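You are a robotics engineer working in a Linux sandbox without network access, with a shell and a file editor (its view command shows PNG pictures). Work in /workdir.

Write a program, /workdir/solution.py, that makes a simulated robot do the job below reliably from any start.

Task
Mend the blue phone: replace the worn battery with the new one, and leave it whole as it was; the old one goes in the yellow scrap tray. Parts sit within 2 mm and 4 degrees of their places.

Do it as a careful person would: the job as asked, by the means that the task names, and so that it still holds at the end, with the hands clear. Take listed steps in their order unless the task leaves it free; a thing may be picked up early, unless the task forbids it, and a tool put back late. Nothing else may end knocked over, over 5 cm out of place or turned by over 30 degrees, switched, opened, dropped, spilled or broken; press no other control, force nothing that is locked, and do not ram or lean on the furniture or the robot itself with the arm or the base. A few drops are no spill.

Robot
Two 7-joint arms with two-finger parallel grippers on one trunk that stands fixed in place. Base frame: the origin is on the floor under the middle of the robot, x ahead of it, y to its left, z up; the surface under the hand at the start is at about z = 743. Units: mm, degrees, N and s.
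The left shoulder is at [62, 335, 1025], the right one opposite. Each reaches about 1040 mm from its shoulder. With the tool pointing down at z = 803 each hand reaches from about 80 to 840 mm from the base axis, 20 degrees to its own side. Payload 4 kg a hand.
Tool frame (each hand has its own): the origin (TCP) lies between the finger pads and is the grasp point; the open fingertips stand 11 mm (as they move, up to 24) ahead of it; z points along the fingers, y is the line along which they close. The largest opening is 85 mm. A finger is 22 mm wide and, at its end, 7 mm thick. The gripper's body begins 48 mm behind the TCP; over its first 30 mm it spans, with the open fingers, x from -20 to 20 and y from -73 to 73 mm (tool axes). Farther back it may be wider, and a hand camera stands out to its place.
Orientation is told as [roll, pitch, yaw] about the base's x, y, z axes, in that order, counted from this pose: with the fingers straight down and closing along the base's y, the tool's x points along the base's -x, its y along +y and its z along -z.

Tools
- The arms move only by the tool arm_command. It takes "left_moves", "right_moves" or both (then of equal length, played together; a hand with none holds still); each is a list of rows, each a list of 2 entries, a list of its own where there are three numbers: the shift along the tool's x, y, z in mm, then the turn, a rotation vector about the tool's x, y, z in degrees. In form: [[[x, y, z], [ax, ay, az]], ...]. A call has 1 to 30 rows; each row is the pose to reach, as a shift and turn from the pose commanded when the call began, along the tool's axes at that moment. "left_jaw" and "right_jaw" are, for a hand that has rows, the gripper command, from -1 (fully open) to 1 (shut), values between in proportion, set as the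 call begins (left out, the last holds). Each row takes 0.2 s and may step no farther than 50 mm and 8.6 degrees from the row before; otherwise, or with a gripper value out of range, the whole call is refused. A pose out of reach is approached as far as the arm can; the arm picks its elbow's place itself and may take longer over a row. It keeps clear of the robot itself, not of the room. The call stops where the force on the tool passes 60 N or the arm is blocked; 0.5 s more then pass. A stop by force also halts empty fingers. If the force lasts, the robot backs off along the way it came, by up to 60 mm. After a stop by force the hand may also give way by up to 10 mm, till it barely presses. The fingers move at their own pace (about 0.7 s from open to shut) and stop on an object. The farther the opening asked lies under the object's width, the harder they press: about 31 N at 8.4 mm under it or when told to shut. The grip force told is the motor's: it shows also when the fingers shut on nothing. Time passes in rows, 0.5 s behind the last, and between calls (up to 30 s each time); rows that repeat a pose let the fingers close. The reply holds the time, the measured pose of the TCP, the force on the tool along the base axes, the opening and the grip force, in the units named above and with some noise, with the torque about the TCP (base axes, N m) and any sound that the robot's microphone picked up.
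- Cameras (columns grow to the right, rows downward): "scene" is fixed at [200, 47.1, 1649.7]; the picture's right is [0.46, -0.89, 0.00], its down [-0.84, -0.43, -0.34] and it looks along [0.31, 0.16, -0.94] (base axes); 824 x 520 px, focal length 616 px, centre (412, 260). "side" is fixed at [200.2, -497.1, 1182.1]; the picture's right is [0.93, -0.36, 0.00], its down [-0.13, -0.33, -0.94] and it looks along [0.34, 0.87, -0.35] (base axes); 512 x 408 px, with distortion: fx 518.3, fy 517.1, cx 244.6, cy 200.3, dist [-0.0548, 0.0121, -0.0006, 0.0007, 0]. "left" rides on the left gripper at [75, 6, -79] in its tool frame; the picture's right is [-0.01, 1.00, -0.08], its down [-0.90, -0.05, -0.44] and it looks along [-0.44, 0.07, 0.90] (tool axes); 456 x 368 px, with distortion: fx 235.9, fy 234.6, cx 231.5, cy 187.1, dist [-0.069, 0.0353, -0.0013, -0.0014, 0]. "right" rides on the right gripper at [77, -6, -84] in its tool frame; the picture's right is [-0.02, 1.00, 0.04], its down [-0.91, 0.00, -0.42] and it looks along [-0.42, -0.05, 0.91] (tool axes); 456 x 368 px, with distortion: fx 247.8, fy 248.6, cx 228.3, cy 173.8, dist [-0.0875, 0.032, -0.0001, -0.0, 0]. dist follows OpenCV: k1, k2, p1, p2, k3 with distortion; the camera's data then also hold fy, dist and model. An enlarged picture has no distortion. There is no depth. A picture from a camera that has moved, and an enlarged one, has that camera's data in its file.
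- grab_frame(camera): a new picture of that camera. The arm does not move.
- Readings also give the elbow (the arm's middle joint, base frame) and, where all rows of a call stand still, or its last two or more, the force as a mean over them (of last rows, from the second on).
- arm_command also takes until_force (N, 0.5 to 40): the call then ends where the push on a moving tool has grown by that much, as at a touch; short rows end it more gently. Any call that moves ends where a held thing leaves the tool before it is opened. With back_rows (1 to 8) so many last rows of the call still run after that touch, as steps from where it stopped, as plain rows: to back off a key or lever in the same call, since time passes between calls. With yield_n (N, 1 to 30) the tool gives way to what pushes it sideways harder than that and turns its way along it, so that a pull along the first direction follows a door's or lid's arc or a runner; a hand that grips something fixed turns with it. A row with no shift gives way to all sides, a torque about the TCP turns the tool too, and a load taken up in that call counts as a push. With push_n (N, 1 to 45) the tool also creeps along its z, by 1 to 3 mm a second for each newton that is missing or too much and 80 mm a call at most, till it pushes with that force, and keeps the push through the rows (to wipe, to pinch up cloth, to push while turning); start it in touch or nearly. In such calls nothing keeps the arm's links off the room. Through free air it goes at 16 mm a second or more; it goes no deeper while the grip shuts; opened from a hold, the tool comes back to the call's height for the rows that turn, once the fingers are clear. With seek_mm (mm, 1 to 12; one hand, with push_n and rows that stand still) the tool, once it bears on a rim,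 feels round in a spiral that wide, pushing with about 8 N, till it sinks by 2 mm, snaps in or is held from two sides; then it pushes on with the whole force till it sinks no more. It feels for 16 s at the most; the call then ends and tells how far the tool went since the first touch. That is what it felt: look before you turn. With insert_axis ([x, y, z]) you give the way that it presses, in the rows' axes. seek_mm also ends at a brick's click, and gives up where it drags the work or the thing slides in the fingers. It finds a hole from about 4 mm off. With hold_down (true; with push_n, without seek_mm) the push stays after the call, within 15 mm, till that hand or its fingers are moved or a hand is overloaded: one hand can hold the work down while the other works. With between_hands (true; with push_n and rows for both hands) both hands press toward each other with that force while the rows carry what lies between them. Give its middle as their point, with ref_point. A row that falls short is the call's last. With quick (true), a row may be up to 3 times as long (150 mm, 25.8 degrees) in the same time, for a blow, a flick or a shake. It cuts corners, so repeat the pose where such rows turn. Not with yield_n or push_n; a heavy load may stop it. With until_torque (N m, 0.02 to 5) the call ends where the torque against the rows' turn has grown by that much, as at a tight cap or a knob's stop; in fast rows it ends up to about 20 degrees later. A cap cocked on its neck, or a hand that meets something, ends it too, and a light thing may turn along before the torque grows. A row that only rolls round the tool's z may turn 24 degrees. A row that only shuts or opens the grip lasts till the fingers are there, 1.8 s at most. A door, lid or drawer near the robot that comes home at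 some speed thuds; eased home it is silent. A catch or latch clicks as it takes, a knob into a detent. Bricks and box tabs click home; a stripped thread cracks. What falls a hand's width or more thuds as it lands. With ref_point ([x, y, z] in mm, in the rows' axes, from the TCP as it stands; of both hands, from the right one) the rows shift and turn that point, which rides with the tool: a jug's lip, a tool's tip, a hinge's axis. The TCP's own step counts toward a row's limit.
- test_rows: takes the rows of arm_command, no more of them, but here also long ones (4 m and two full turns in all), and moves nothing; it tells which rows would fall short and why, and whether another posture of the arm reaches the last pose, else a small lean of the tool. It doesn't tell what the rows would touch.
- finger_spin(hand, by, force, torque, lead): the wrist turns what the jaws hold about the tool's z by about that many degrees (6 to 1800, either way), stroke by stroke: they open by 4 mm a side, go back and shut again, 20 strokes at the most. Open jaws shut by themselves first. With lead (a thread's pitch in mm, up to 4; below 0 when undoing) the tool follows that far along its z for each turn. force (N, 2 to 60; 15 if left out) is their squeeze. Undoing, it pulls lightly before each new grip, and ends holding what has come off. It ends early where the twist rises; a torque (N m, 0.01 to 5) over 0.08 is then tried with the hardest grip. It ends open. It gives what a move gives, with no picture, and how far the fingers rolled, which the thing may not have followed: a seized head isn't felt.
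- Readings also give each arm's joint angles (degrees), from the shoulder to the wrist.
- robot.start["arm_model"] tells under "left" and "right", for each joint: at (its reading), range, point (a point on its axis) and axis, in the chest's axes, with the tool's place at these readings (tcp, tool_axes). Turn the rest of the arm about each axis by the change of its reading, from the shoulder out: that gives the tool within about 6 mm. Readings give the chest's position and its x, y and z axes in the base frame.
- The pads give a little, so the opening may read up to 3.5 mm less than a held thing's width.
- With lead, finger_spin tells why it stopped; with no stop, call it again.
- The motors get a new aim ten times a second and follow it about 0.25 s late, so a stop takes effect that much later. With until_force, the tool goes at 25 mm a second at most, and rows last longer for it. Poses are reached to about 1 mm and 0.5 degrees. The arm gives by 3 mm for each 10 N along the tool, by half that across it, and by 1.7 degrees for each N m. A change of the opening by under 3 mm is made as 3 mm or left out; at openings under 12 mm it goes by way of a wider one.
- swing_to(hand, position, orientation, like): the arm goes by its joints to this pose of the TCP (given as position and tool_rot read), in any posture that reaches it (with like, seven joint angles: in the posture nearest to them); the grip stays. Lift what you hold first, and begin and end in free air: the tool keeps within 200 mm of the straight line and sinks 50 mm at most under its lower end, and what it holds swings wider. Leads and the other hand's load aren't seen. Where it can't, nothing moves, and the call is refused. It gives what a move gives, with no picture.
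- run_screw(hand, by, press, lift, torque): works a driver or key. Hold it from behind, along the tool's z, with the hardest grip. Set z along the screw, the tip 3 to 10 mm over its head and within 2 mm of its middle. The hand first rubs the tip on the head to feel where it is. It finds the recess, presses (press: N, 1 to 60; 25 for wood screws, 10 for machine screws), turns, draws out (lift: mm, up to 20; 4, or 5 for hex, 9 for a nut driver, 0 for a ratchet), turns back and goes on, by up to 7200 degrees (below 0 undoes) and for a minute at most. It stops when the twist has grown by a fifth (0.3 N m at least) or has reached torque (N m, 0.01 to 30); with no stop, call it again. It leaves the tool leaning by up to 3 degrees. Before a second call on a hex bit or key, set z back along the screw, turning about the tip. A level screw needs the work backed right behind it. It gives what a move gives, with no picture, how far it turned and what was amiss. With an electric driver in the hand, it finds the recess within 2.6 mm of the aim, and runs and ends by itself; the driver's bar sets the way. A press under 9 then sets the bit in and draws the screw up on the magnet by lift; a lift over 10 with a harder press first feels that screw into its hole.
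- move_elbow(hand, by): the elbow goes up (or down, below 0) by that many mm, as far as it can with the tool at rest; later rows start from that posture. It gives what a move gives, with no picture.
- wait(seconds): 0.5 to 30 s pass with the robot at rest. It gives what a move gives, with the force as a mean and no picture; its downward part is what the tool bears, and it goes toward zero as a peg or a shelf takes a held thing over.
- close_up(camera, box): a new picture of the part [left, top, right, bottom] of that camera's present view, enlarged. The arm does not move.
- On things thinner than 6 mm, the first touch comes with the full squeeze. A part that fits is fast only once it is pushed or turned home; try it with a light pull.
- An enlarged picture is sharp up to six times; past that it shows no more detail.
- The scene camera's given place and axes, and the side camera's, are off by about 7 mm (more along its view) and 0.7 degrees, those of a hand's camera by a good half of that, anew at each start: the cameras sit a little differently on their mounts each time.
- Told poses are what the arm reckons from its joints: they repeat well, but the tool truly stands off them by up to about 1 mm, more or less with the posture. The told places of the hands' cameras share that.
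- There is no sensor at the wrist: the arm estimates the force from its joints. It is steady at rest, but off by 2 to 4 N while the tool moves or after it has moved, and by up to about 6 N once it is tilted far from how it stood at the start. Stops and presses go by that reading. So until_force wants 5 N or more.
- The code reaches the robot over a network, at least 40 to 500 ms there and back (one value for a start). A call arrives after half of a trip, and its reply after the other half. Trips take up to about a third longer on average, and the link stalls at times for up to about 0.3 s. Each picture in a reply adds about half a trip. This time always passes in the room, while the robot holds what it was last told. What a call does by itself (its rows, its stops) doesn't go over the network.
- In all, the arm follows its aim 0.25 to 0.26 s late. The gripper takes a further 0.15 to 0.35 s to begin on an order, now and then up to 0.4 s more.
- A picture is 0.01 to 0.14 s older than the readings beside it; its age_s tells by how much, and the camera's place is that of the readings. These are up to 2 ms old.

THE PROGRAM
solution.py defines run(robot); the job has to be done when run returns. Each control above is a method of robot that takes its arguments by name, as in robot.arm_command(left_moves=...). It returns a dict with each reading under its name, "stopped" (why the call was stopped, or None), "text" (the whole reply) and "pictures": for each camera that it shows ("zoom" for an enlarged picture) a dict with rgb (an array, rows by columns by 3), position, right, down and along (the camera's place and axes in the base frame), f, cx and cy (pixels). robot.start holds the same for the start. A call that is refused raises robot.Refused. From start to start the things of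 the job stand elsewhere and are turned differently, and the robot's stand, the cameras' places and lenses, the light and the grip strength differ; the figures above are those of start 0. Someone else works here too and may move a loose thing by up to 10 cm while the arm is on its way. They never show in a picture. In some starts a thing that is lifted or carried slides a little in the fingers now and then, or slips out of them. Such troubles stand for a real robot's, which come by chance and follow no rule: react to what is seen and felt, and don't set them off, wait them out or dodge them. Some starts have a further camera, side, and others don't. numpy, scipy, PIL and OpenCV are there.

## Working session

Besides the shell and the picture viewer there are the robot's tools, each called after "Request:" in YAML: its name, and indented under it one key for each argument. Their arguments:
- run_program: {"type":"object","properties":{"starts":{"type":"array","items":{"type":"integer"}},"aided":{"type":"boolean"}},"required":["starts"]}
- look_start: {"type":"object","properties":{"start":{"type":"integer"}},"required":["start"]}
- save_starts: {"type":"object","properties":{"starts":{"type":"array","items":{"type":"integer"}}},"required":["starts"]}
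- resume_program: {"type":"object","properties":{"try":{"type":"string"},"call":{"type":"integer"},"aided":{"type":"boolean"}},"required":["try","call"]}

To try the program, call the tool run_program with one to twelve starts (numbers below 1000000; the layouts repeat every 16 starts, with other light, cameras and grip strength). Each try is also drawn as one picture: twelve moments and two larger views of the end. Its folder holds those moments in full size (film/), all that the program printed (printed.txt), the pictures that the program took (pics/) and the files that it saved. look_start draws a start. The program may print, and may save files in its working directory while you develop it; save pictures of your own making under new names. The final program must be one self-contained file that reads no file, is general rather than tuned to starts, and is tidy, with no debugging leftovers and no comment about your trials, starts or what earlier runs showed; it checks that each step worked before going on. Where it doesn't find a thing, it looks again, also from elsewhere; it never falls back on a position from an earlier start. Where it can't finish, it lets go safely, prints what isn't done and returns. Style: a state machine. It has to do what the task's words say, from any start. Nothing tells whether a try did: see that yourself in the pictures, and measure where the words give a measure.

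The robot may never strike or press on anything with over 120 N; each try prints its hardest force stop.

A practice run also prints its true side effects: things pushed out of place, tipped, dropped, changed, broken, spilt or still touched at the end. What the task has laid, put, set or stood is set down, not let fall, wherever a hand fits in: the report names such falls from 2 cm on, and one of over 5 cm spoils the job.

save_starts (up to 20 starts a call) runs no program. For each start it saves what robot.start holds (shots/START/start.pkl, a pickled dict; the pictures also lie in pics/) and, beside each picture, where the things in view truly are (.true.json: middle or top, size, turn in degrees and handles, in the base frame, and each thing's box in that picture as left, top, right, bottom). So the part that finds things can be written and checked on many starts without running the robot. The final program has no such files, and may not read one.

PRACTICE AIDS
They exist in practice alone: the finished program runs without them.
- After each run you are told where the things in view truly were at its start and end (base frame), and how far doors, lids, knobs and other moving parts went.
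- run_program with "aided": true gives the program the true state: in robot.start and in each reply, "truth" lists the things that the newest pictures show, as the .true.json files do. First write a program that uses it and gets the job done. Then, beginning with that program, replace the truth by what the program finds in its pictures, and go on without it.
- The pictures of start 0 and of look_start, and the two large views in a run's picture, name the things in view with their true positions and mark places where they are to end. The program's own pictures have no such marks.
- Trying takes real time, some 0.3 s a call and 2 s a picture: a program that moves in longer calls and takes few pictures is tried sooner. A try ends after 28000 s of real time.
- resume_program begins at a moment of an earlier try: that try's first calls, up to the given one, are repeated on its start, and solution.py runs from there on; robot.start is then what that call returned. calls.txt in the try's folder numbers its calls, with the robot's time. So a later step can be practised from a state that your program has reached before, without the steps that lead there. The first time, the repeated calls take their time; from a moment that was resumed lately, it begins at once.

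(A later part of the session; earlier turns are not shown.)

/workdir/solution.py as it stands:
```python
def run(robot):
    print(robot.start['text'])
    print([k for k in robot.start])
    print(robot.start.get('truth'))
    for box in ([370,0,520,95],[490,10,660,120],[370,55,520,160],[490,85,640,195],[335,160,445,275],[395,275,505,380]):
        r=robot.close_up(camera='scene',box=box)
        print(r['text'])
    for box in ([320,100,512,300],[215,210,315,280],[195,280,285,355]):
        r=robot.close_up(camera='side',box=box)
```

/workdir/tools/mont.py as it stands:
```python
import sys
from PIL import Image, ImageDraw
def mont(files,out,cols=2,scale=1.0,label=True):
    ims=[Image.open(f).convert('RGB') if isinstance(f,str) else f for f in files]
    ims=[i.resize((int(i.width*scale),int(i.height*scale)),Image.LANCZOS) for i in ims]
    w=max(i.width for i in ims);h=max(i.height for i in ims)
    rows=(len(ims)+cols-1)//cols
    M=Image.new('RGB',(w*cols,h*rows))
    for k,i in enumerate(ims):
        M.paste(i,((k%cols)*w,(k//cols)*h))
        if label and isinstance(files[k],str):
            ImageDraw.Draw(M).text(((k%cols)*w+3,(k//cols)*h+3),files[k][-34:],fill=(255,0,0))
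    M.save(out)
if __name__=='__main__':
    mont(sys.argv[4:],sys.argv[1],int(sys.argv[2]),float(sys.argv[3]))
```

View /workdir/v/a.png

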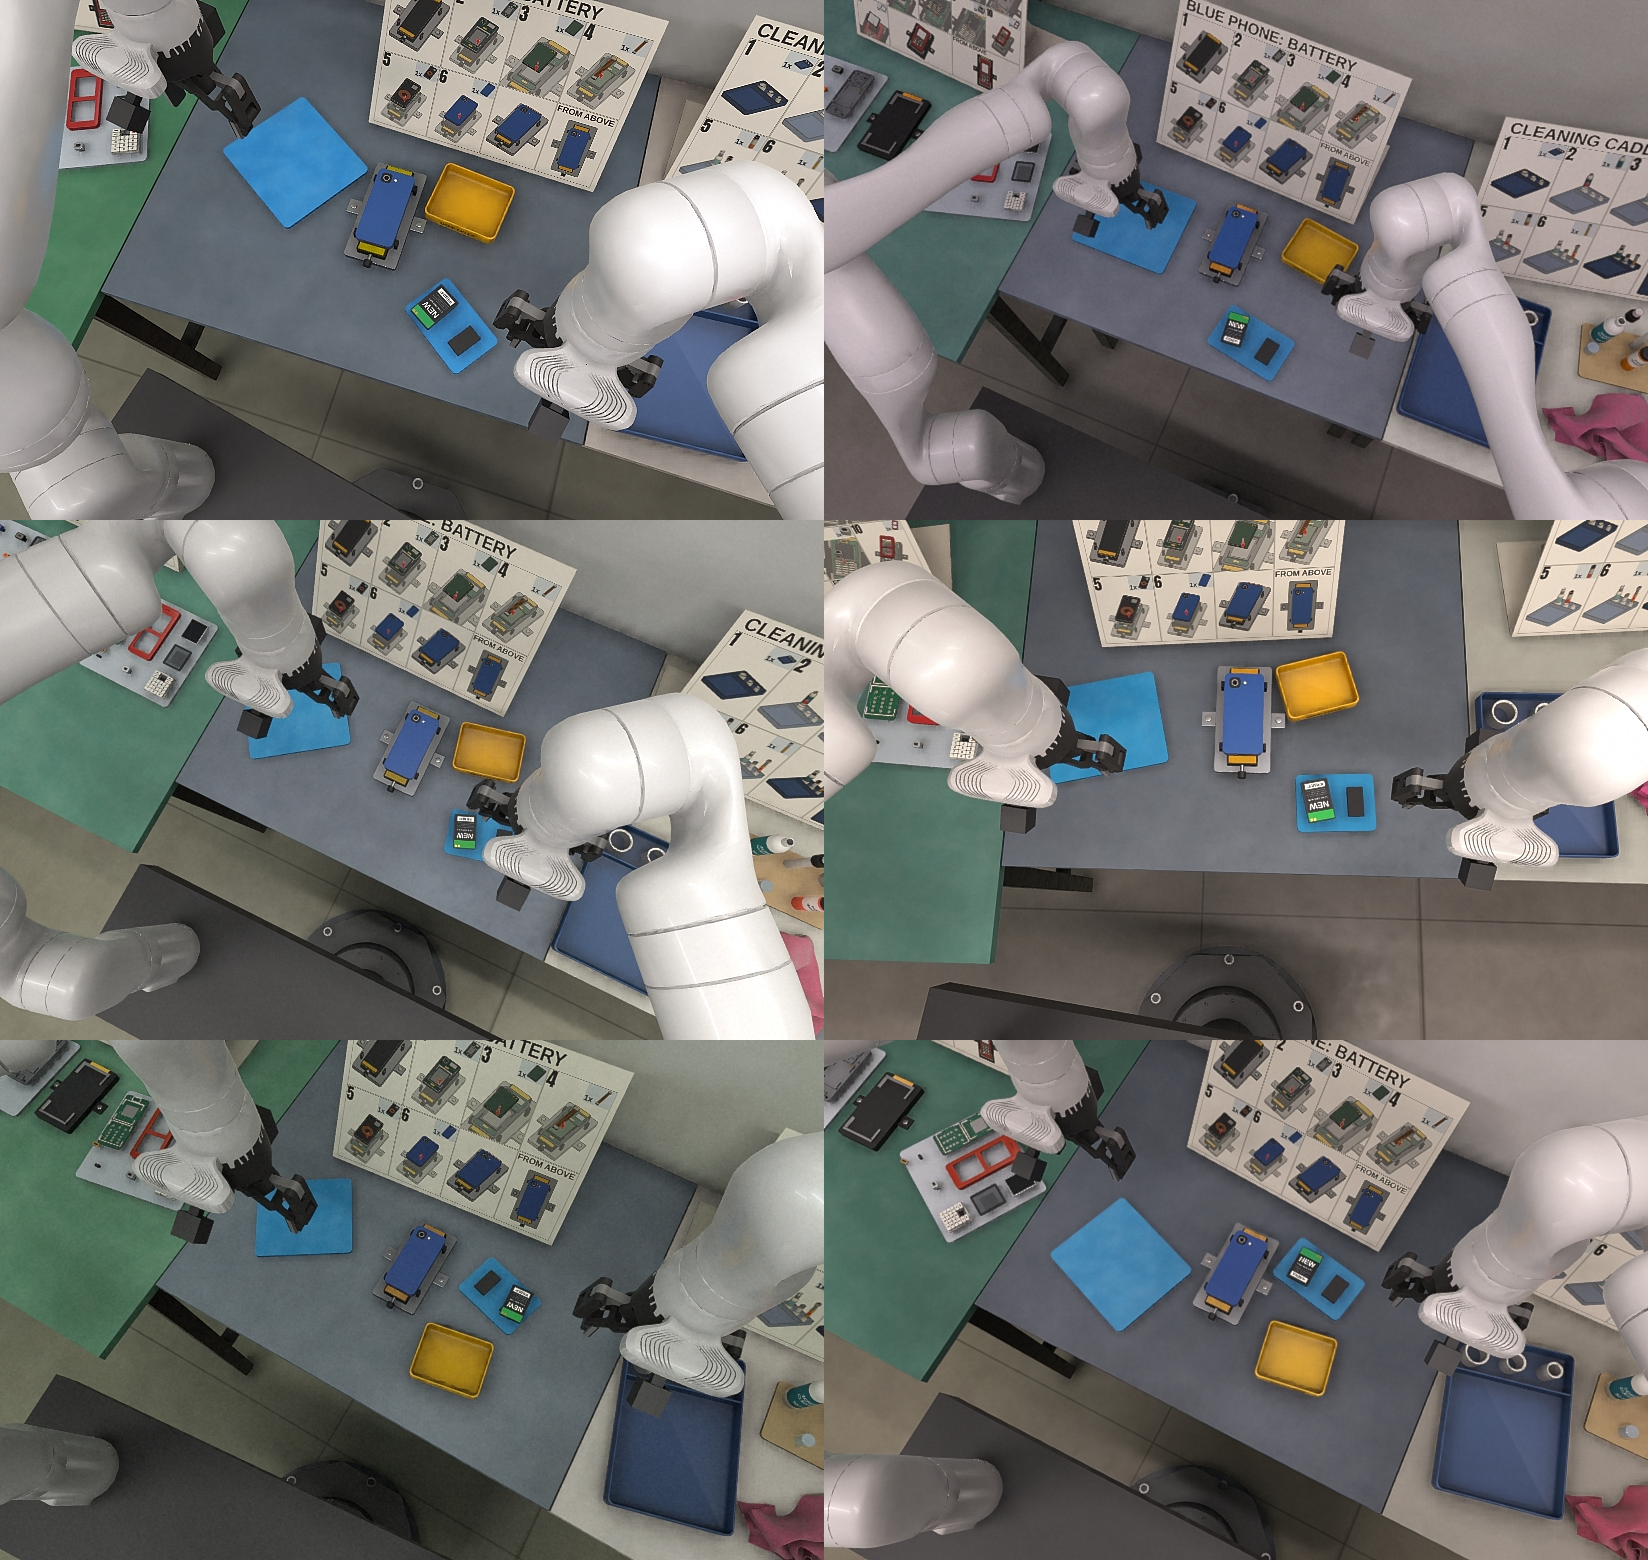

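View /workdir/v/b.png

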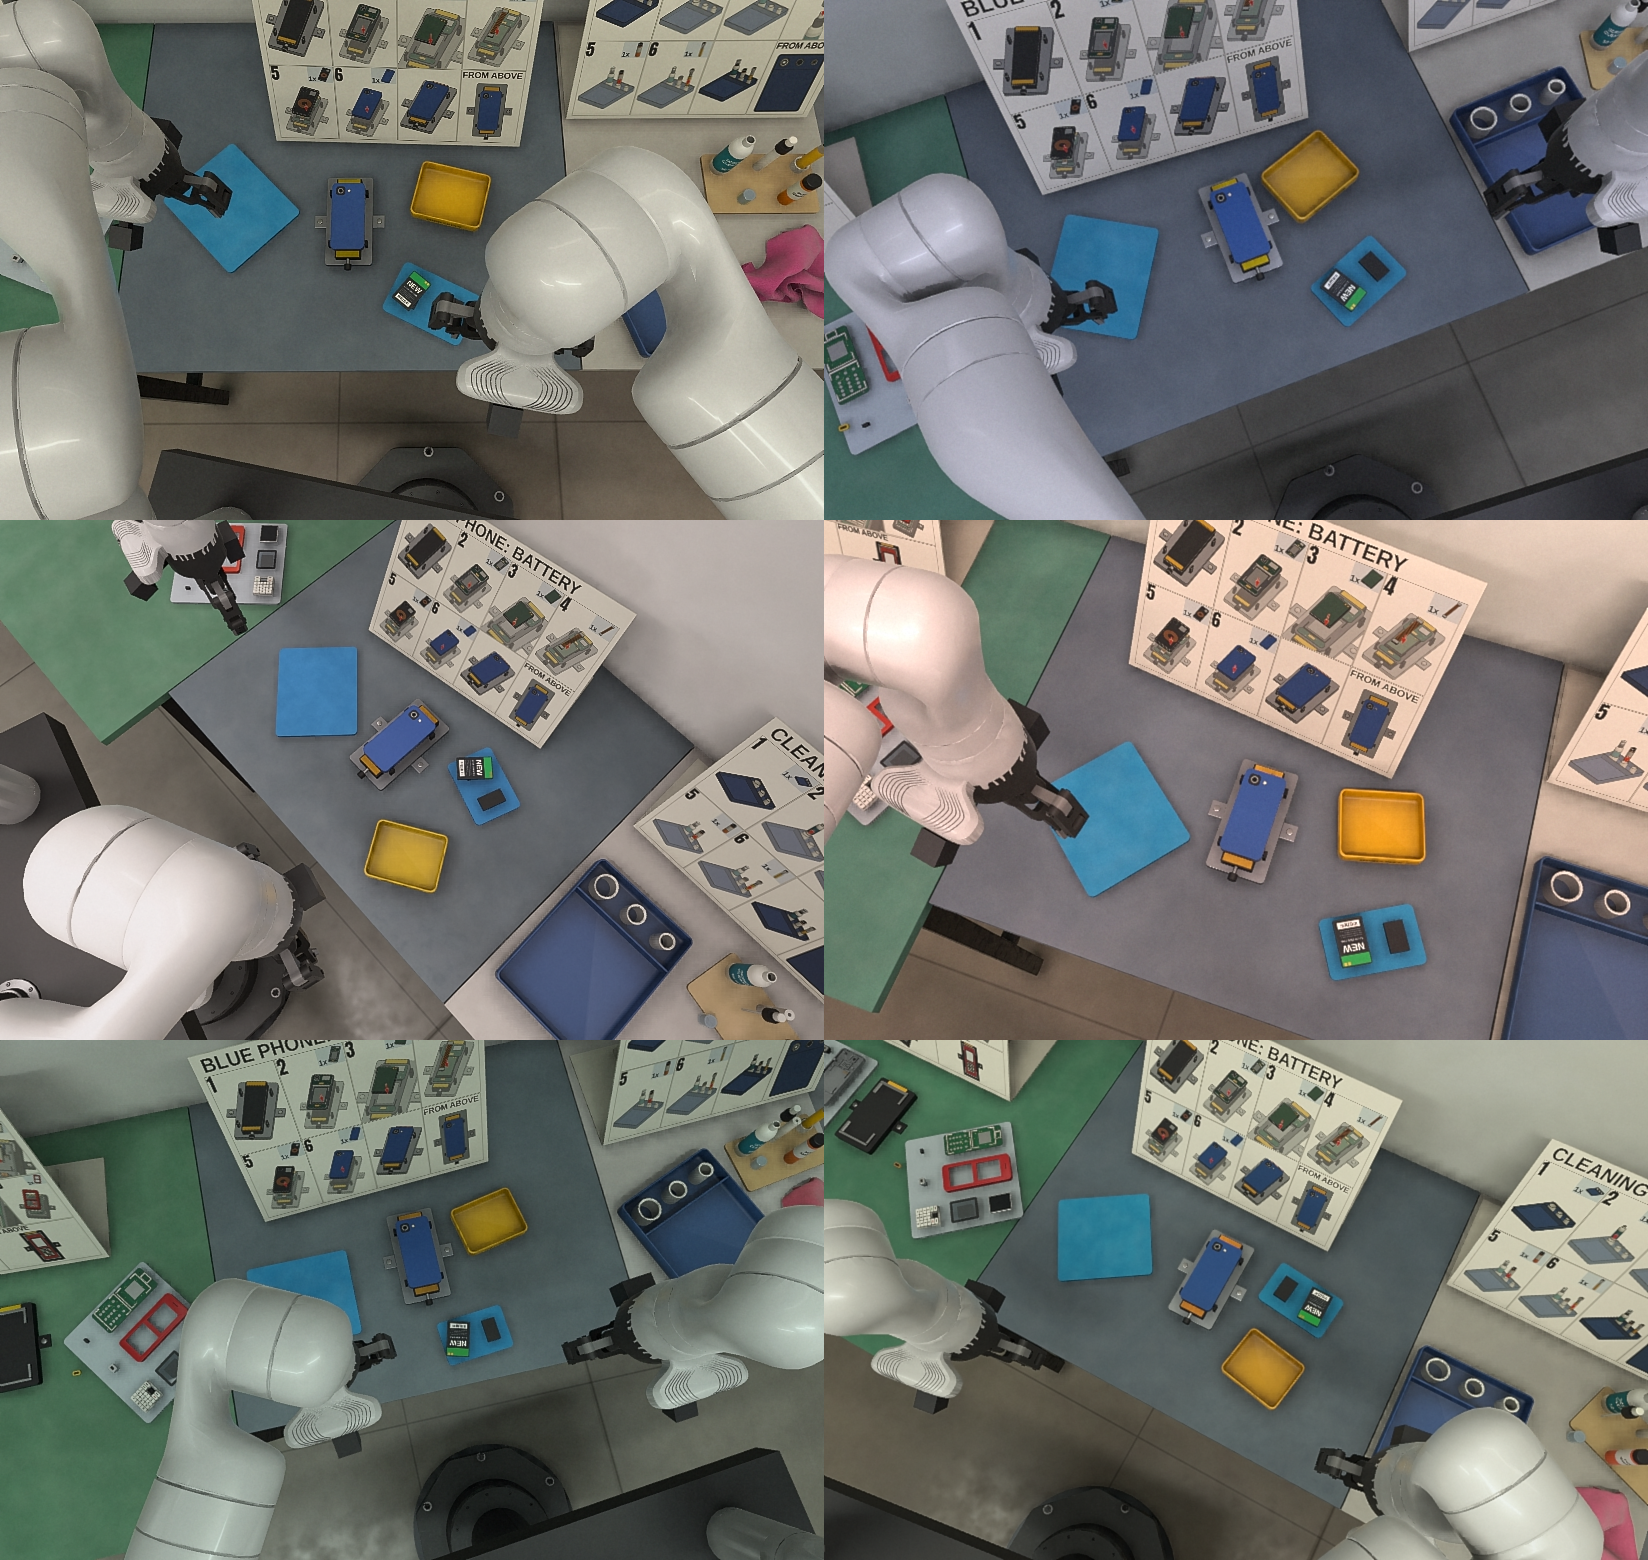

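View /workdir/v/c.png

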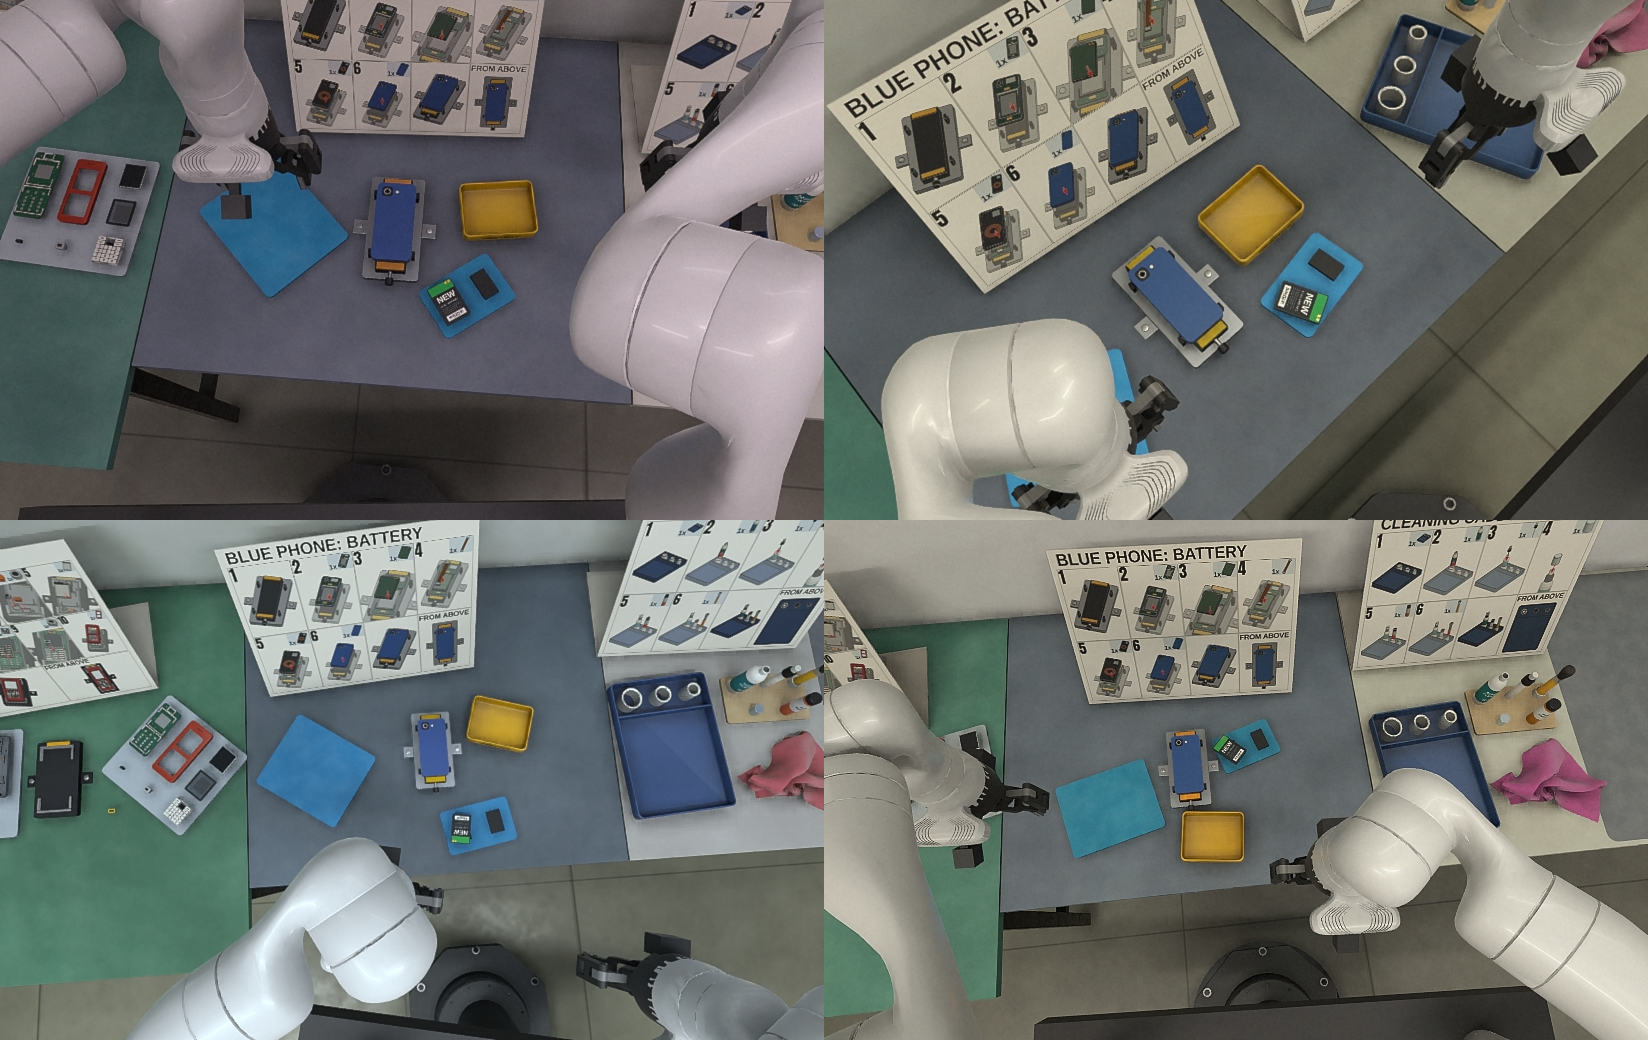

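```bash
cd /workdir; python3 - <<'EOF'
import pickle, json, sys
import numpy as np
d=pickle.load(open(f'shots/0/start.pkl','rb'))
print(d['arm_model'])
print({k:(v if k!='rgb' else v.dtype) for k,v in d['pictures']['left'].items()})
for s in range(16):
    d=pickle.load(open(f'shots/{s}/start.pkl','rb'))
    o=[]
    for h in ('left','right'):
        p=d['pictures'][h]
        o.append((np.round(np.array(p['position'])-d[h+'_position']).tolist(),np.round(p['along'],2).tolist(),round(p['f'])))
    print(s,o,np.round(d['left_joint angles']).tolist(),np.round(d['right_joint angles']).tolist())
EOF
```

```text
{'left': {'at': [25.84, 18.42, 56.7, 93.18, -15.81, 76.93, -146.8], 'range': [[-175.0, 175.0], [-126.0, 126.0], [-175.0, 175.0], [2.0, 145.0], [-175.0, 175.0], [-117.0, 117.0], [-175.0, 175.0]], 'point': [[60.0, 330.0, -128.4], [62.3, 334.8, 0.0], [124.9, 311.6, 199.6], [187.8, 277.3, 397.5], [360.9, 382.8, 348.8], [447.5, 439.0, 324.8], [447.7, 438.7, 157.4]], 'axis': [[0.0, 0.0, -1.0], [0.4359, 0.9, 0.0], [0.2844, -0.1377, 0.9488], [-0.4744, 0.8398, 0.2641], [0.8161, 0.532, -0.2259], [-0.5464, 0.8375, -0.0013], [0.0009, -0.001, -1.0]], 'slides': [False, False, False, False, False, False, False], 'tcp': [447.8, 438.6, 15.3], 'tool_axes': [[-1.0, 0.0014, -0.0009], [0.0014, 1.0, -0.001], [0.0009, -0.001, -1.0]]}, 'right': {'at': [40.08, 18.33, -4.71, 86.21, 1.51, 75.51, 135.03], 'range': [[-175.0, 175.0], [-126.0, 126.0], [-175.0, 175.0], [2.0, 145.0], [-175.0, 175.0], [-117.0, 117.0], [-175.0, 175.0]], 'point': [[60.0, -330.0, -128.4], [63.5, -334.1, 0.0], [118.2, -296.4, 199.7], [164.4, -249.2, 399.6], [302.8, -102.2, 347.6], [375.2, -29.6, 321.1], [375.1, -29.4, 153.6]], 'axis': [[0.0, 0.0, 1.0], [-0.6439, 0.7651, 0.0], [-0.2407, -0.2025, -0.9492], [-0.7013, 0.7124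, 0.0258], [-0.6854, -0.6838, 0.2502], [-0.7062, 0.708, 0.0003], [0.0002, -0.0003, 1.0]], 'slides': [False, False, False, False, False, False, False], 'tcp': [375.0, -29.4, 11.6], 'tool_axes': [[-1.0, 0.0008, 0.0002], [0.0007, 1.0, 0.0003], [-0.0002, 0.0003, -1.0]]}}
{'position': array([ 374.4,  444.4, 1120.1]), 'right': array([0.0127, 0.9969, 0.0776]), 'down': array([ 0.8971, -0.0456,  0.4395]), 'along': array([ 0.4417,  0.0641, -0.8948]), 'f': 235.9, 'cx': 231.5, 'cy': 187.1, 'fy': 234.6, 'dist': array([-0.069 ,  0.0353, -0.0013, -0.0014,  0.    ]), 'model': 'radial', 'age_s': 0.04, 'rgb': dtype('uint8')}
0 [([-74.0, 6.0, 80.0], [0.44, 0.06, -0.89], 236), ([-76.0, -7.0, 83.0], [0.42, -0.05, -0.91], 248)] [26.0, 18.0, 57.0, 93.0, -16.0, 77.0, -147.0] [40.0, 18.0, -5.0, 86.0, 2.0, 76.0, 135.0]
1 [([-82.0, -5.0, 82.0], [0.39, 0.02, -0.92], 238), ([-78.0, 4.0, 82.0], [0.45, 0.03, -0.89], 256)] [-31.0, 22.0, -52.0, 92.0, 18.0, 75.0, 156.0] [6.0, 22.0, -34.0, 81.0, 12.0, 80.0, 139.0]
2 [([-73.0, 4.0, 78.0], [0.38, 0.07, -0.92], 234), ([-80.0, -5.0, 78.0], [0.38, -0.02, -0.92], 210)] [-13.0, 25.0, -42.0, 80.0, 16.0, 82.0, 152.0] [15.0, 22.0, -24.0, 76.0, 8.0, 85.0, 142.0]
3 [([-75.0, 4.0, 80.0], [0.45, 0.04, -0.89], 232), ([-79.0, -5.0, 81.0], [0.49, 0.05, -0.87], 247)] [-20.0, 26.0, -49.0, 85.0, 20.0, 78.0, 150.0] [-17.0, 34.0, -59.0, 81.0, 29.0, 81.0, 138.0]
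4 [([-80.0, -3.0, 85.0], [0.42, -0.06, -0.91], 191), ([-79.0, 1.0, 78.0], [0.36, 0.06, -0.93], 200)] [-1.0, 20.0, -39.0, 81.0, 12.0, 83.0, 142.0] [-44.0, 30.0, -80.0, 86.0, 30.0, 88.0, 145.0]
5 [([-82.0, -4.0, 81.0], [0.48, 0.04, -0.88], 237), ([-80.0, 1.0, 77.0], [0.44, -0.03, -0.9], 190)] [-24.0, 30.0, -39.0, 83.0, 19.0, 74.0, 163.0] [-2.0, 32.0, -40.0, 76.0, 20.0, 80.0, 143.0]
6 [([-78.0, 4.0, 79.0], [0.45, -0.04, -0.89], 232), ([-84.0, 1.0, 83.0], [0.39, 0.06, -0.92], 234)] [20.0, 25.0, 49.0, 93.0, -20.0, 71.0, -147.0] [49.0, 22.0, 2.0, 70.0, -1.0, 88.0, 133.0]
7 [([-80.0, 1.0, 80.0], [0.48, 0.05, -0.88], 227), ([-80.0, 4.0, 76.0], [0.38, -0.04, -0.92], 206)] [25.0, 26.0, 42.0, 86.0, -18.0, 74.0, -162.0] [-14.0, 30.0, -50.0, 80.0, 23.0, 80.0, 144.0]
8 [([-74.0, 3.0, 79.0], [0.51, -0.04, -0.86], 247), ([-83.0, -2.0, 81.0], [0.45, -0.05, -0.89], 221)] [-22.0, 33.0, -41.0, 82.0, 22.0, 73.0, 159.0] [-2.0, 18.0, -39.0, 83.0, 12.0, 83.0, 143.0]
9 [([-78.0, -1.0, 84.0], [0.45, 0.02, -0.89], 232), ([-78.0, 1.0, 79.0], [0.44, 0.03, -0.9], 242)] [20.0, 23.0, 36.0, 84.0, -14.0, 77.0, -163.0] [37.0, 18.0, -8.0, 88.0, 2.0, 75.0, 135.0]
10 [([-77.0, 2.0, 80.0], [0.41, 0.01, -0.91], 234), ([-77.0, 2.0, 82.0], [0.4, -0.02, -0.92], 244)] [-8.0, 28.0, -40.0, 78.0, 18.0, 80.0, 148.0] [-2.0, 21.0, -40.0, 86.0, 14.0, 78.0, 140.0]
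11 [([-76.0, -4.0, 84.0], [0.5, -0.04, -0.86], 241), ([-80.0, -6.0, 83.0], [0.36, 0.02, -0.93], 209)] [21.0, 28.0, -21.0, 83.0, 10.0, 71.0, 137.0] [34.0, 23.0, 70.0, 91.0, -22.0, 82.0, -142.0]
12 [([-77.0, 4.0, 79.0], [0.51, -0.04, -0.86], 256), ([-76.0, -6.0, 80.0], [0.4, 0.01, -0.92], 233)] [12.0, 36.0, -29.0, 67.0, 17.0, 81.0, 141.0] [27.0, 33.0, 65.0, 85.0, -30.0, 81.0, -141.0]
13 [([-81.0, 6.0, 85.0], [0.42, 0.01, -0.9], 219), ([-79.0, -3.0, 78.0], [0.47, -0.01, -0.88], 265)] [-17.0, 28.0, -47.0, 87.0, 21.0, 74.0, 147.0] [-28.0, 35.0, -68.0, 87.0, 33.0, 80.0, 138.0]
14 [([-82.0, -1.0, 82.0], [0.37, 0.03, -0.93], 193), ([-80.0, 3.0, 79.0], [0.41, 0.06, -0.91], 244)] [124.0, -44.0, 72.0, 92.0, 43.0, 101.0, 131.0] [48.0, 21.0, 2.0, 74.0, -1.0, 84.0, 133.0]
15 [([-75.0, 1.0, 79.0], [0.42, 0.02, -0.91], 193), ([-84.0, -5.0, 81.0], [0.45, -0.05, -0.89], 210)] [13.0, 25.0, 38.0, 92.0, -16.0, 69.0, -152.0] [42.0, 20.0, -4.0, 88.0, 1.0, 73.0, 134.0]
```

```bash
cd /workdir; cat > tools/xlib.py <<'EOF'
import numpy as np, cv2, pickle
from scipy.spatial.transform import Rotation as Rot
R0=np.diag([-1.0,1.0,-1.0])
def ori(roll=0,pitch=0,yaw=0): return Rot.from_euler('xyz',[roll,pitch,yaw],degrees=True).as_matrix()@R0
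def tip(w): return 11+np.sqrt(57.5**2-(37-(85-w)/2)**2)-44
def jaw(w): return float(np.clip(1-2*w/85,-1,1))
np.set_printoptions(precision=2,suppress=True,linewidth=150)
class Arm:
    def __init__(s,robot,h):
        s.robot,s.h=robot,h; s.last=robot.start; s.sync(); s.shots=[]
    def sync(s):
        s.p=np.array(s.last[s.h+'_position'],float); s.R=ori(*s.last[s.h+'_tool_rot'])
    def __getitem__(s,k): return np.array(s.last[s.h+'_'+k])
    def say(s,tag=''):
        r=s.last
        extra=[l for l in r['text'].split('\n') if not l.startswith(('left_','right_','chest','t:','truth'))]
        print(tag,'t',r['t'],'p',s['position'],'cmd',s.p,'rot',s['tool_rot'],'F',s['ft_force'],'T',s['wrist_torque'],'w',s['width'],'g',s['finger_force'],r['stopped'] or '',extra or '')
    def go(s,p=None,R=None,w=None,step=40,hold=1,tag='',**kw):
        p=s.p if p is None else np.array(p,float); R=s.R if R is None else R
        d=s.R.T@(p-s.p); rv=Rot.from_matrix(s.R.T@R).as_rotvec(degrees=True)
        n=max(1,int(np.ceil(max(np.linalg.norm(d)/step,np.linalg.norm(rv)/8))))
        n=min(n,30-hold)
        rows=[[(d*k/n).tolist(),(rv*k/n).tolist()] for k in list(range(1,n+1))+[n]*hold]
        a={s.h+'_moves':rows}
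        if w is not None: a[s.h+'_jaw']=jaw(w)
        s.last=s.robot.arm_command(**a,**kw)
        s.p,s.R=p,R
        s.say(tag)
        if s.last['stopped'] or 'push_n' in kw or 'yield_n' in kw: s.sync()
        return s.last
    def rel(s,d,**kw): return s.go(s.p+np.array(d,float),**kw)
    def grab(s,cam=None):
        r=s.robot.grab_frame(camera=cam or s.h); s.truth=r.get('truth'); pic=r['pictures'][cam or s.h]
        s.shots.append((pic,s['position'],s['tool_rot'],s['width'])); return pic
    def zoom(s,P,size,cam=None,pic=None):
        cam=cam or s.h
        if pic is None:
            pic=s.robot.start['pictures'].get(cam) if cam in('scene','side') else None
            pic=pic or s.grab(cam)
        v=np.array(P)-pic['position']; z=v@pic['along']
        u=pic['cx']+pic['f']*(v@pic['right'])/z; w=pic['cy']+pic['f']*(v@pic['down'])/z
        H,W=pic['rgb'].shape[:2]
        hh=size/2*pic['f']/z; hw=hh*W/H
        r=s.robot.close_up(camera=cam,box=[max(0,u-hw),max(0,w-hh),min(W,u+hw),min(H,w+hh)])
        s.shots.append((r['pictures']['zoom'],s['position'],s['tool_rot'],s['width']))
        return r['pictures']['zoom']
def T(truth,name): return next(t for t in truth if t['name']==name)
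EOF
cat > x.py <<'EOF'
def run(robot):
    L=Arm(robot,'left')
    c=T(robot.start['truth'],'blue back cover'); P=np.array(c['centre']); yaw=c['yaw']+90
    R=ori(yaw=yaw)
    r=L.go([P[0],P[1],900],R); print(r['text'], list(r['pictures']), r.get('truth'))
    L.zoom(P,160)
    L.go([P[0],P[1],830],R,w=68,hold=4)
    pic=L.grab(); L.zoom(P,140,pic=pic)
    L.go([P[0],P[1],773+tip(59)],R,step=10)
    pic=L.grab(); L.zoom(P,70,pic=pic); L.zoom(P,100,'side')
    L.go(w=45,hold=5,tag='grip')
    L.zoom(P,70,pic=pic); L.zoom(P,100,'side')
    for k in range(10):
        L.rel([0,0,1.5],hold=2,tag='pull')
    L.zoom(P,100,'side')
    L.rel([0,0,40],step=10)
    L.zoom(P,100,'side')
    L.grab()
    print(L.truth)
EOF
cat tools/xlib.py x.py > solution.py
```

```text
(no output)
```

Request:
run_program:
  starts: [0]
  aided: true

```text
start 0: the program ran to its end; ended at 22 s after 27 calls; force stops 0; side effects: bs cover is still touched; picture: runs/003_start0/film.png
truly, at the start (base frame, mm): new battery middle [437.0, 132.0, 758.0], turned 69.0 degrees; phone chassis middle [539.0, 270.0, 772.0], turned -80.0 degrees; blue back cover middle [539.0, 270.0, 775.0], turned -80.0 degrees; scrap top [616.0, 161.0, 747.0], turned -86.0 degrees; blue parts board middle [556.0, 450.0, 746.0], turned -113.0 degrees; small battery board middle [427.0, 98.0, 750.0], turned -116.0 degrees; blue cleaning caddy middle [546.0, -221.0, 765.0], turned -76.0 degrees; white keymat middle [452.0, 712.0, 759.0], turned -56.0 degrees; yellow scrap tray middle [616.0, 161.0, 756.0], turned -86.0 degrees; clear screen lens middle [506.0, 748.0, 757.0], turned -56.0 degrees; silver arrow pad middle [407.0, 771.0, 759.0], turned -56.0 degrees
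truly, at the end (base frame, mm): new battery middle [437.0, 132.0, 758.0], turned 69.0 degrees; phone chassis middle [539.0, 271.0, 826.0], turned -80.0 degrees; blue back cover middle [539.0, 271.0, 829.0], turned -80.0 degrees; scrap top [616.0, 161.0, 747.0], turned -86.0 degrees; yellow scrap tray middle [616.0, 161.0, 756.0], turned -86.0 degrees; blue parts board middle [556.0, 450.0, 746.0], turned -113.0 degrees; small battery board middle [427.0, 98.0, 750.0], turned -116.0 degrees; leaflet middle [792.0, 199.0, 866.0], turned -82.0 degrees; blue cleaning caddy middle [546.0, -221.0, 765.0], turned -76.0 degrees
 of: [360.0, -20.0]"]
pull t 15.7 p [538.  270.5 801. ] cmd [539.   270.   801.25] rot [-0.1  0.1 10.1] F [ 0.9 -0.5 -2. ] T [ 0.06  0.11 -0.08] w 59.5 g 31.0  ["left joints allow a turn about the tool's z of: [360.0, -20.0]"]
pull t 16.9 p [538.7 269.5 802.4] cmd [539.   270.   802.75] rot [-0.1  0.1 10.1] F [ 0.6 -0.4 -1.9] T [ 0.08  0.1  -0.12] w 59.5 g 30.8  ["left joints allow a turn about the tool's z of: [360.0, -20.0]"]
pull t 18.1 p [538.7 269.7 803.9] cmd [539.   270.   804.25] rot [-0.1  0.1 10.1] F [ 0.4 -0.7 -2.1] T [ 0.12  0.   -0.05] w 59.5 g 30.6  ["left joints allow a turn about the tool's z of: [360.0, -20.0]"]
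pull t 19.2 p [538.4 269.6 805.5] cmd [539.   270.   805.75] rot [-0.1  0.1 10.1] F [-0.1 -0.6 -1.8] T [ 0.22  0.01 -0.2 ] w 59.5 g 31.0  ["left joints allow a turn about the tool's z of: [360.0, -20.0]"]
pull t 20.4 p [538.2 269.9 807.2] cmd [539.   270.   807.25] rot [-0.1  0.1 10.1] F [ 0.5 -0.7 -1.9] T [ 0.12 -0.01 -0.26] w 59.5 g 30.6  ["left joints allow a turn about the tool's z of: [360.0, -20.0]"]
 t 22.1 p [538.5 270.6 846.8] cmd [539.   270.   847.25] rot [-0.1  0.1 10.1] F [ 0.3 -0.7 -1.9] T [ 0.32 -0.01 -0.13] w 59.5 g 30.7  ["left joints allow a turn about the tool's z of: [360.0, -20.0]"]
[{'name': 'new battery', 'centre': [437.0, 132.0, 758.0], 'size': [40.0, 63.0, 5.0], 'yaw': 69.0, 'tilt': 0, 'foot_top_z': [756.0, 761.0]}, {'name': 'phone chassis', 'centre': [539.0, 271.0, 826.0], 'size': [59.0, 125.0, 9.0], 'yaw': -80.0, 'tilt': 0, 'foot_top_z': [821.0, 831.0]}, {'name': 'blue back cover', 'centre': [539.0, 271.0, 829.0], 'size': [59.0, 125.0, 9.0], 'yaw': -80.0, 'tilt': 0, 'foot_top_z': [825.0, 834.0]}, {'name': 'scrap', 'top': [616.0, 161.0, 747.0], 'size': [113.0, 93.0], 'yaw': -86.0}, {'name': 'yellow scrap tray', 'centre': [616.0, 161.0, 756.0], 'size': [119.0, 99.0, 25.0], 'yaw': -86.0, 'tilt': 0, 'foot_top_z': [743.0, 769.0]}, {'name': 'blue parts board', 'centre': [556.0, 450.0, 746.0], 'size': [185.0, 167.0, 6.0], 'yaw': -113.0, 'tilt': 0, 'foot_top_z': [743.0, 749.0]}, {'name': 'small battery board', 'centre': [427.0, 98.0, 750.0], 'size': [127.0, 83.0, 13.0], 'yaw': -116.0, 'tilt': 0, 'foot_top_z': [743.0, 756.0]}, {'name': 'leaflet', 'centre': [792.0, 199.0, 866.0], 'size': [388.0, 178.0, 245.0], 'yaw': -82.0, 'tilt': 0, 'foot_top_z': [743.0, 988.0]}, {'name': 'blue cleaning caddy', 'centre': [546.0, -221.0, 765.0], 'size': [200.0, 266.0, 43.0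], 'yaw': -76.0, 'tilt': 0, 'foot_top_z': [743.0, 786.0]}]
```

```bash
cd /workdir; cut -c1-190 runs/003_start0/printed.txt | head -34; ls runs/003_start0/pics/*.png | tr '\n' ' '; python3 tools/mont.py v/a.png 3 1 runs/003_start0/pics/*zoom.png
```

```text
 t 2.1 p [538.7 269.9 899.1] cmd [539. 270. 900.] rot [-0.1  0.1 10.1] F [ 0.5  0.6 -0.2] T [ 0.03  0.04 -0.17] w 85.0 g 0.0  ["left joints allow a turn about the tool's z of: [360.0, -20.0]
t: 2.1
left_position: [538.7, 269.9, 899.1]
left_tool_rot: [-0.1, 0.1, 10.1]
left_ft_force: [0.5, 0.6, -0.2]
left_wrist_torque: [0.03, 0.04, -0.17]
left_width: 85.0
left_finger_force: 0.0
left_joint angles: [37.2, 38.4, 49.6, 93.2, -31.9, 63.7, -169.1]
left_elbow: [275.7, 176.1, 1352.0]
right_position: [375.0, -29.7, 1036.4]
right_tool_rot: [0.0, 0.0, -0.1]
right_ft_force: [-0.7, -0.7, 1.7]
right_wrist_torque: [0.09, -0.14, 0.0]
right_width: 85.0
right_finger_force: 0.1
right_joint angles: [40.1, 18.3, -4.7, 86.2, 1.5, 75.5, 135.0]
right_elbow: [164.1, -249.1, 1423.9]
left joints allow a turn about the tool's z of: [360.0, -20.0]
chest position: [-0.1, -0.2, 1025.0]
chest axes: [[1.0, 0.0, 0.0], [0.0, 1.0, 0.0], [0.0, 0.0, 1.0]] [] [{'name': 'new battery', 'centre': [437.0, 132.0, 758.0], 'size': [40.0, 63.0, 5.0], 'yaw': 69.0, 'tilt': 0, 'foot_top_z': 
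 t 4.1 p [538.8 270.3 830. ] cmd [539. 270. 830.] rot [-0.1  0.1 10.1] F [ 0.8  0.  -1. ] T [ 0.04  0.15 -0.05] w 68.2 g 0.0  ["left joints allow a turn about the tool's z of: [360.0, -20.0]
 t 5.9 p [538.5 270.7 791.9] cmd [539.   270.   792.25] rot [-0.1  0.1 10.1] F [ 0.3 -0.2  0.6] T [ 0.06  0.   -0.05] w 68.2 g 0.1  ["left joints allow a turn about the tool's z of: [360.0, 
grip t 8.4 p [538.9 269.2 792.7] cmd [539.   270.   792.25] rot [-0.3  0.1 10.1] F [ 1.  -2.   1.4] T [-0.11  0.06 -0.04] w 59.5 g 31.0  ["left joints allow a turn about the tool's z of: [36
pull t 9.9 p [538.9 269.2 792.7] cmd [539.   270.   793.75] rot [-0.3  0.1 10.1] F [ 2.4 -1.6 -2.1] T [-0.14  0.04 -0.05] w 59.5 g 30.8  ["left joints allow a turn about the tool's z of: [36
pull t 11.0 p [538.6 269.5 794.5] cmd [539.   270.   795.25] rot [-0.2  0.1 10.1] F [ 2.1 -1.5 -1.3] T [-0.05  0.09 -0.2 ] w 59.5 g 31.0  ["left joints allow a turn about the tool's z of: [3
pull t 12.2 p [538.4 269.5 796. ] cmd [539.   270.   796.75] rot [-0.2  0.1 10.1] F [ 2.5 -2.6 -1.8] T [ 0.   -0.03 -0.3 ] w 59.5 g 30.3  ["left joints allow a turn about the tool's z of: [3
pull t 13.4 p [537.9 270.5 797.5] cmd [539.   270.   798.25] rot [-0.1  0.1 10.1] F [ 1.3 -0.2 -1.8] T [ 0.09  0.17 -0.12] w 59.5 g 31.1  ["left joints allow a turn about the tool's z of: [3
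pull t 14.6 p [538.  270.6 799.1] cmd [539.   270.   799.75] rot [-0.1  0.1 10.1] F [ 1.1 -0.1 -2. ] T [ 0.15  0.12 -0.19] w 59.5 g 30.9  ["left joints allow a turn about the tool's z of: [3
pull t 15.7 p [538.  270.5 801. ] cmd [539.   270.   801.25] rot [-0.1  0.1 10.1] F [ 0.9 -0.5 -2. ] T [ 0.06  0.11 -0.08] w 59.5 g 31.0  ["left joints allow a turn about the tool's z of: [3
pull t 16.9 p [538.7 269.5 802.4] cmd [539.   270.   802.75] rot [-0.1  0.1 10.1] F [ 0.6 -0.4 -1.9] T [ 0.08  0.1  -0.12] w 59.5 g 30.8  ["left joints allow a turn about the tool's z of: [3
pull t 18.1 p [538.7 269.7 803.9] cmd [539.   270.   804.25] rot [-0.1  0.1 10.1] F [ 0.4 -0.7 -2.1] T [ 0.12  0.   -0.05] w 59.5 g 30.6  ["left joints allow a turn about the tool's z of: [3
pull t 19.2 p [538.4 269.6 805.5] cmd [539.   270.   805.75] rot [-0.1  0.1 10.1] F [-0.1 -0.6 -1.8] T [ 0.22  0.01 -0.2 ] w 59.5 g 31.0  ["left joints allow a turn about the tool's z of: [3
pull t 20.4 p [538.2 269.9 807.2] cmd [539.   270.   807.25] rot [-0.1  0.1 10.1] F [ 0.5 -0.7 -1.9] T [ 0.12 -0.01 -0.26] w 59.5 g 30.6  ["left joints allow a turn about the tool's z of: [3
runs/003_start0/pics/000_left.png runs/003_start0/pics/000_right.png runs/003_start0/pics/000_scene.png runs/003_start0/pics/000_side.png runs/003_start0/pics/002_left.png runs/003_start0/pics/003_zoom.png runs/003_start0/pics/005_left.png runs/003_start0/pics/006_zoom.png runs/003_start0/pics/009_left.png runs/003_start0/pics/010_zoom.png runs/003_start0/pics/011_zoom.png runs/003_start0/pics/013_zoom.png runs/003_start0/pics/014_zoom.png runs/003_start0/pics/027_zoom.png runs/003_start0/pics/030_zoom.png runs/003_start0/pics/031_left.png 
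```

View /workdir/v/a.png

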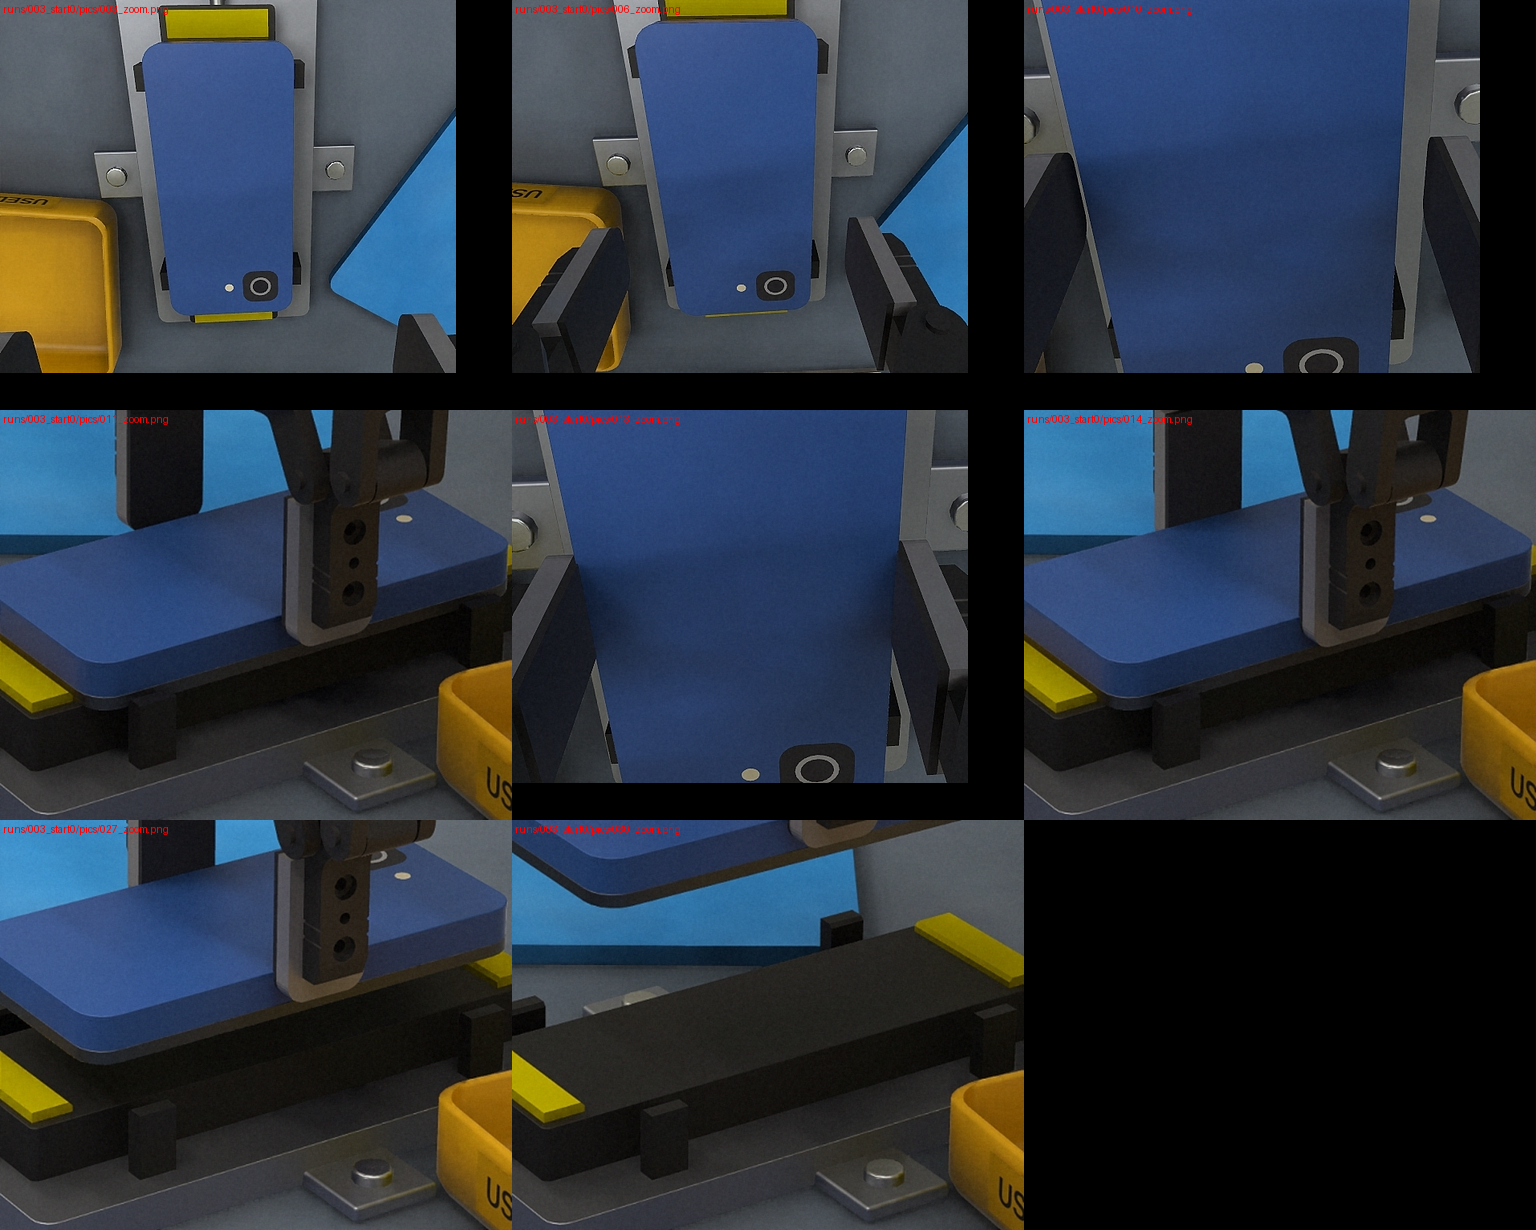

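```bash
cd /workdir; sed -i "s/('left_','right_','chest','t:','truth')/('left_','right_','chest','t:','truth','left joints','right joints')/" tools/xlib.py
cat > x.py <<'EOF'
def run(robot):
    L=Arm(robot,'left')
    c=T(robot.start['truth'],'blue back cover'); P=np.array(c['centre']); yaw=c['yaw']+90
    R=ori(yaw=yaw)
    L.go([P[0],P[1],830],R,w=68,hold=4)
    L.go([P[0],P[1],776+tip(59)],R,step=10)
    L.go(w=45,hold=5,tag='grip')
    L.zoom(P,100,'side')
    for k in range(3):
        L.rel([0,0,3],hold=2,tag='pull')
    L.zoom(P,100,'side')
    L.rel([0,0,20],step=10)
    L.zoom(P,100,'side')
EOF
cat tools/xlib.py x.py > solution.py
```

```text
(no output)
```

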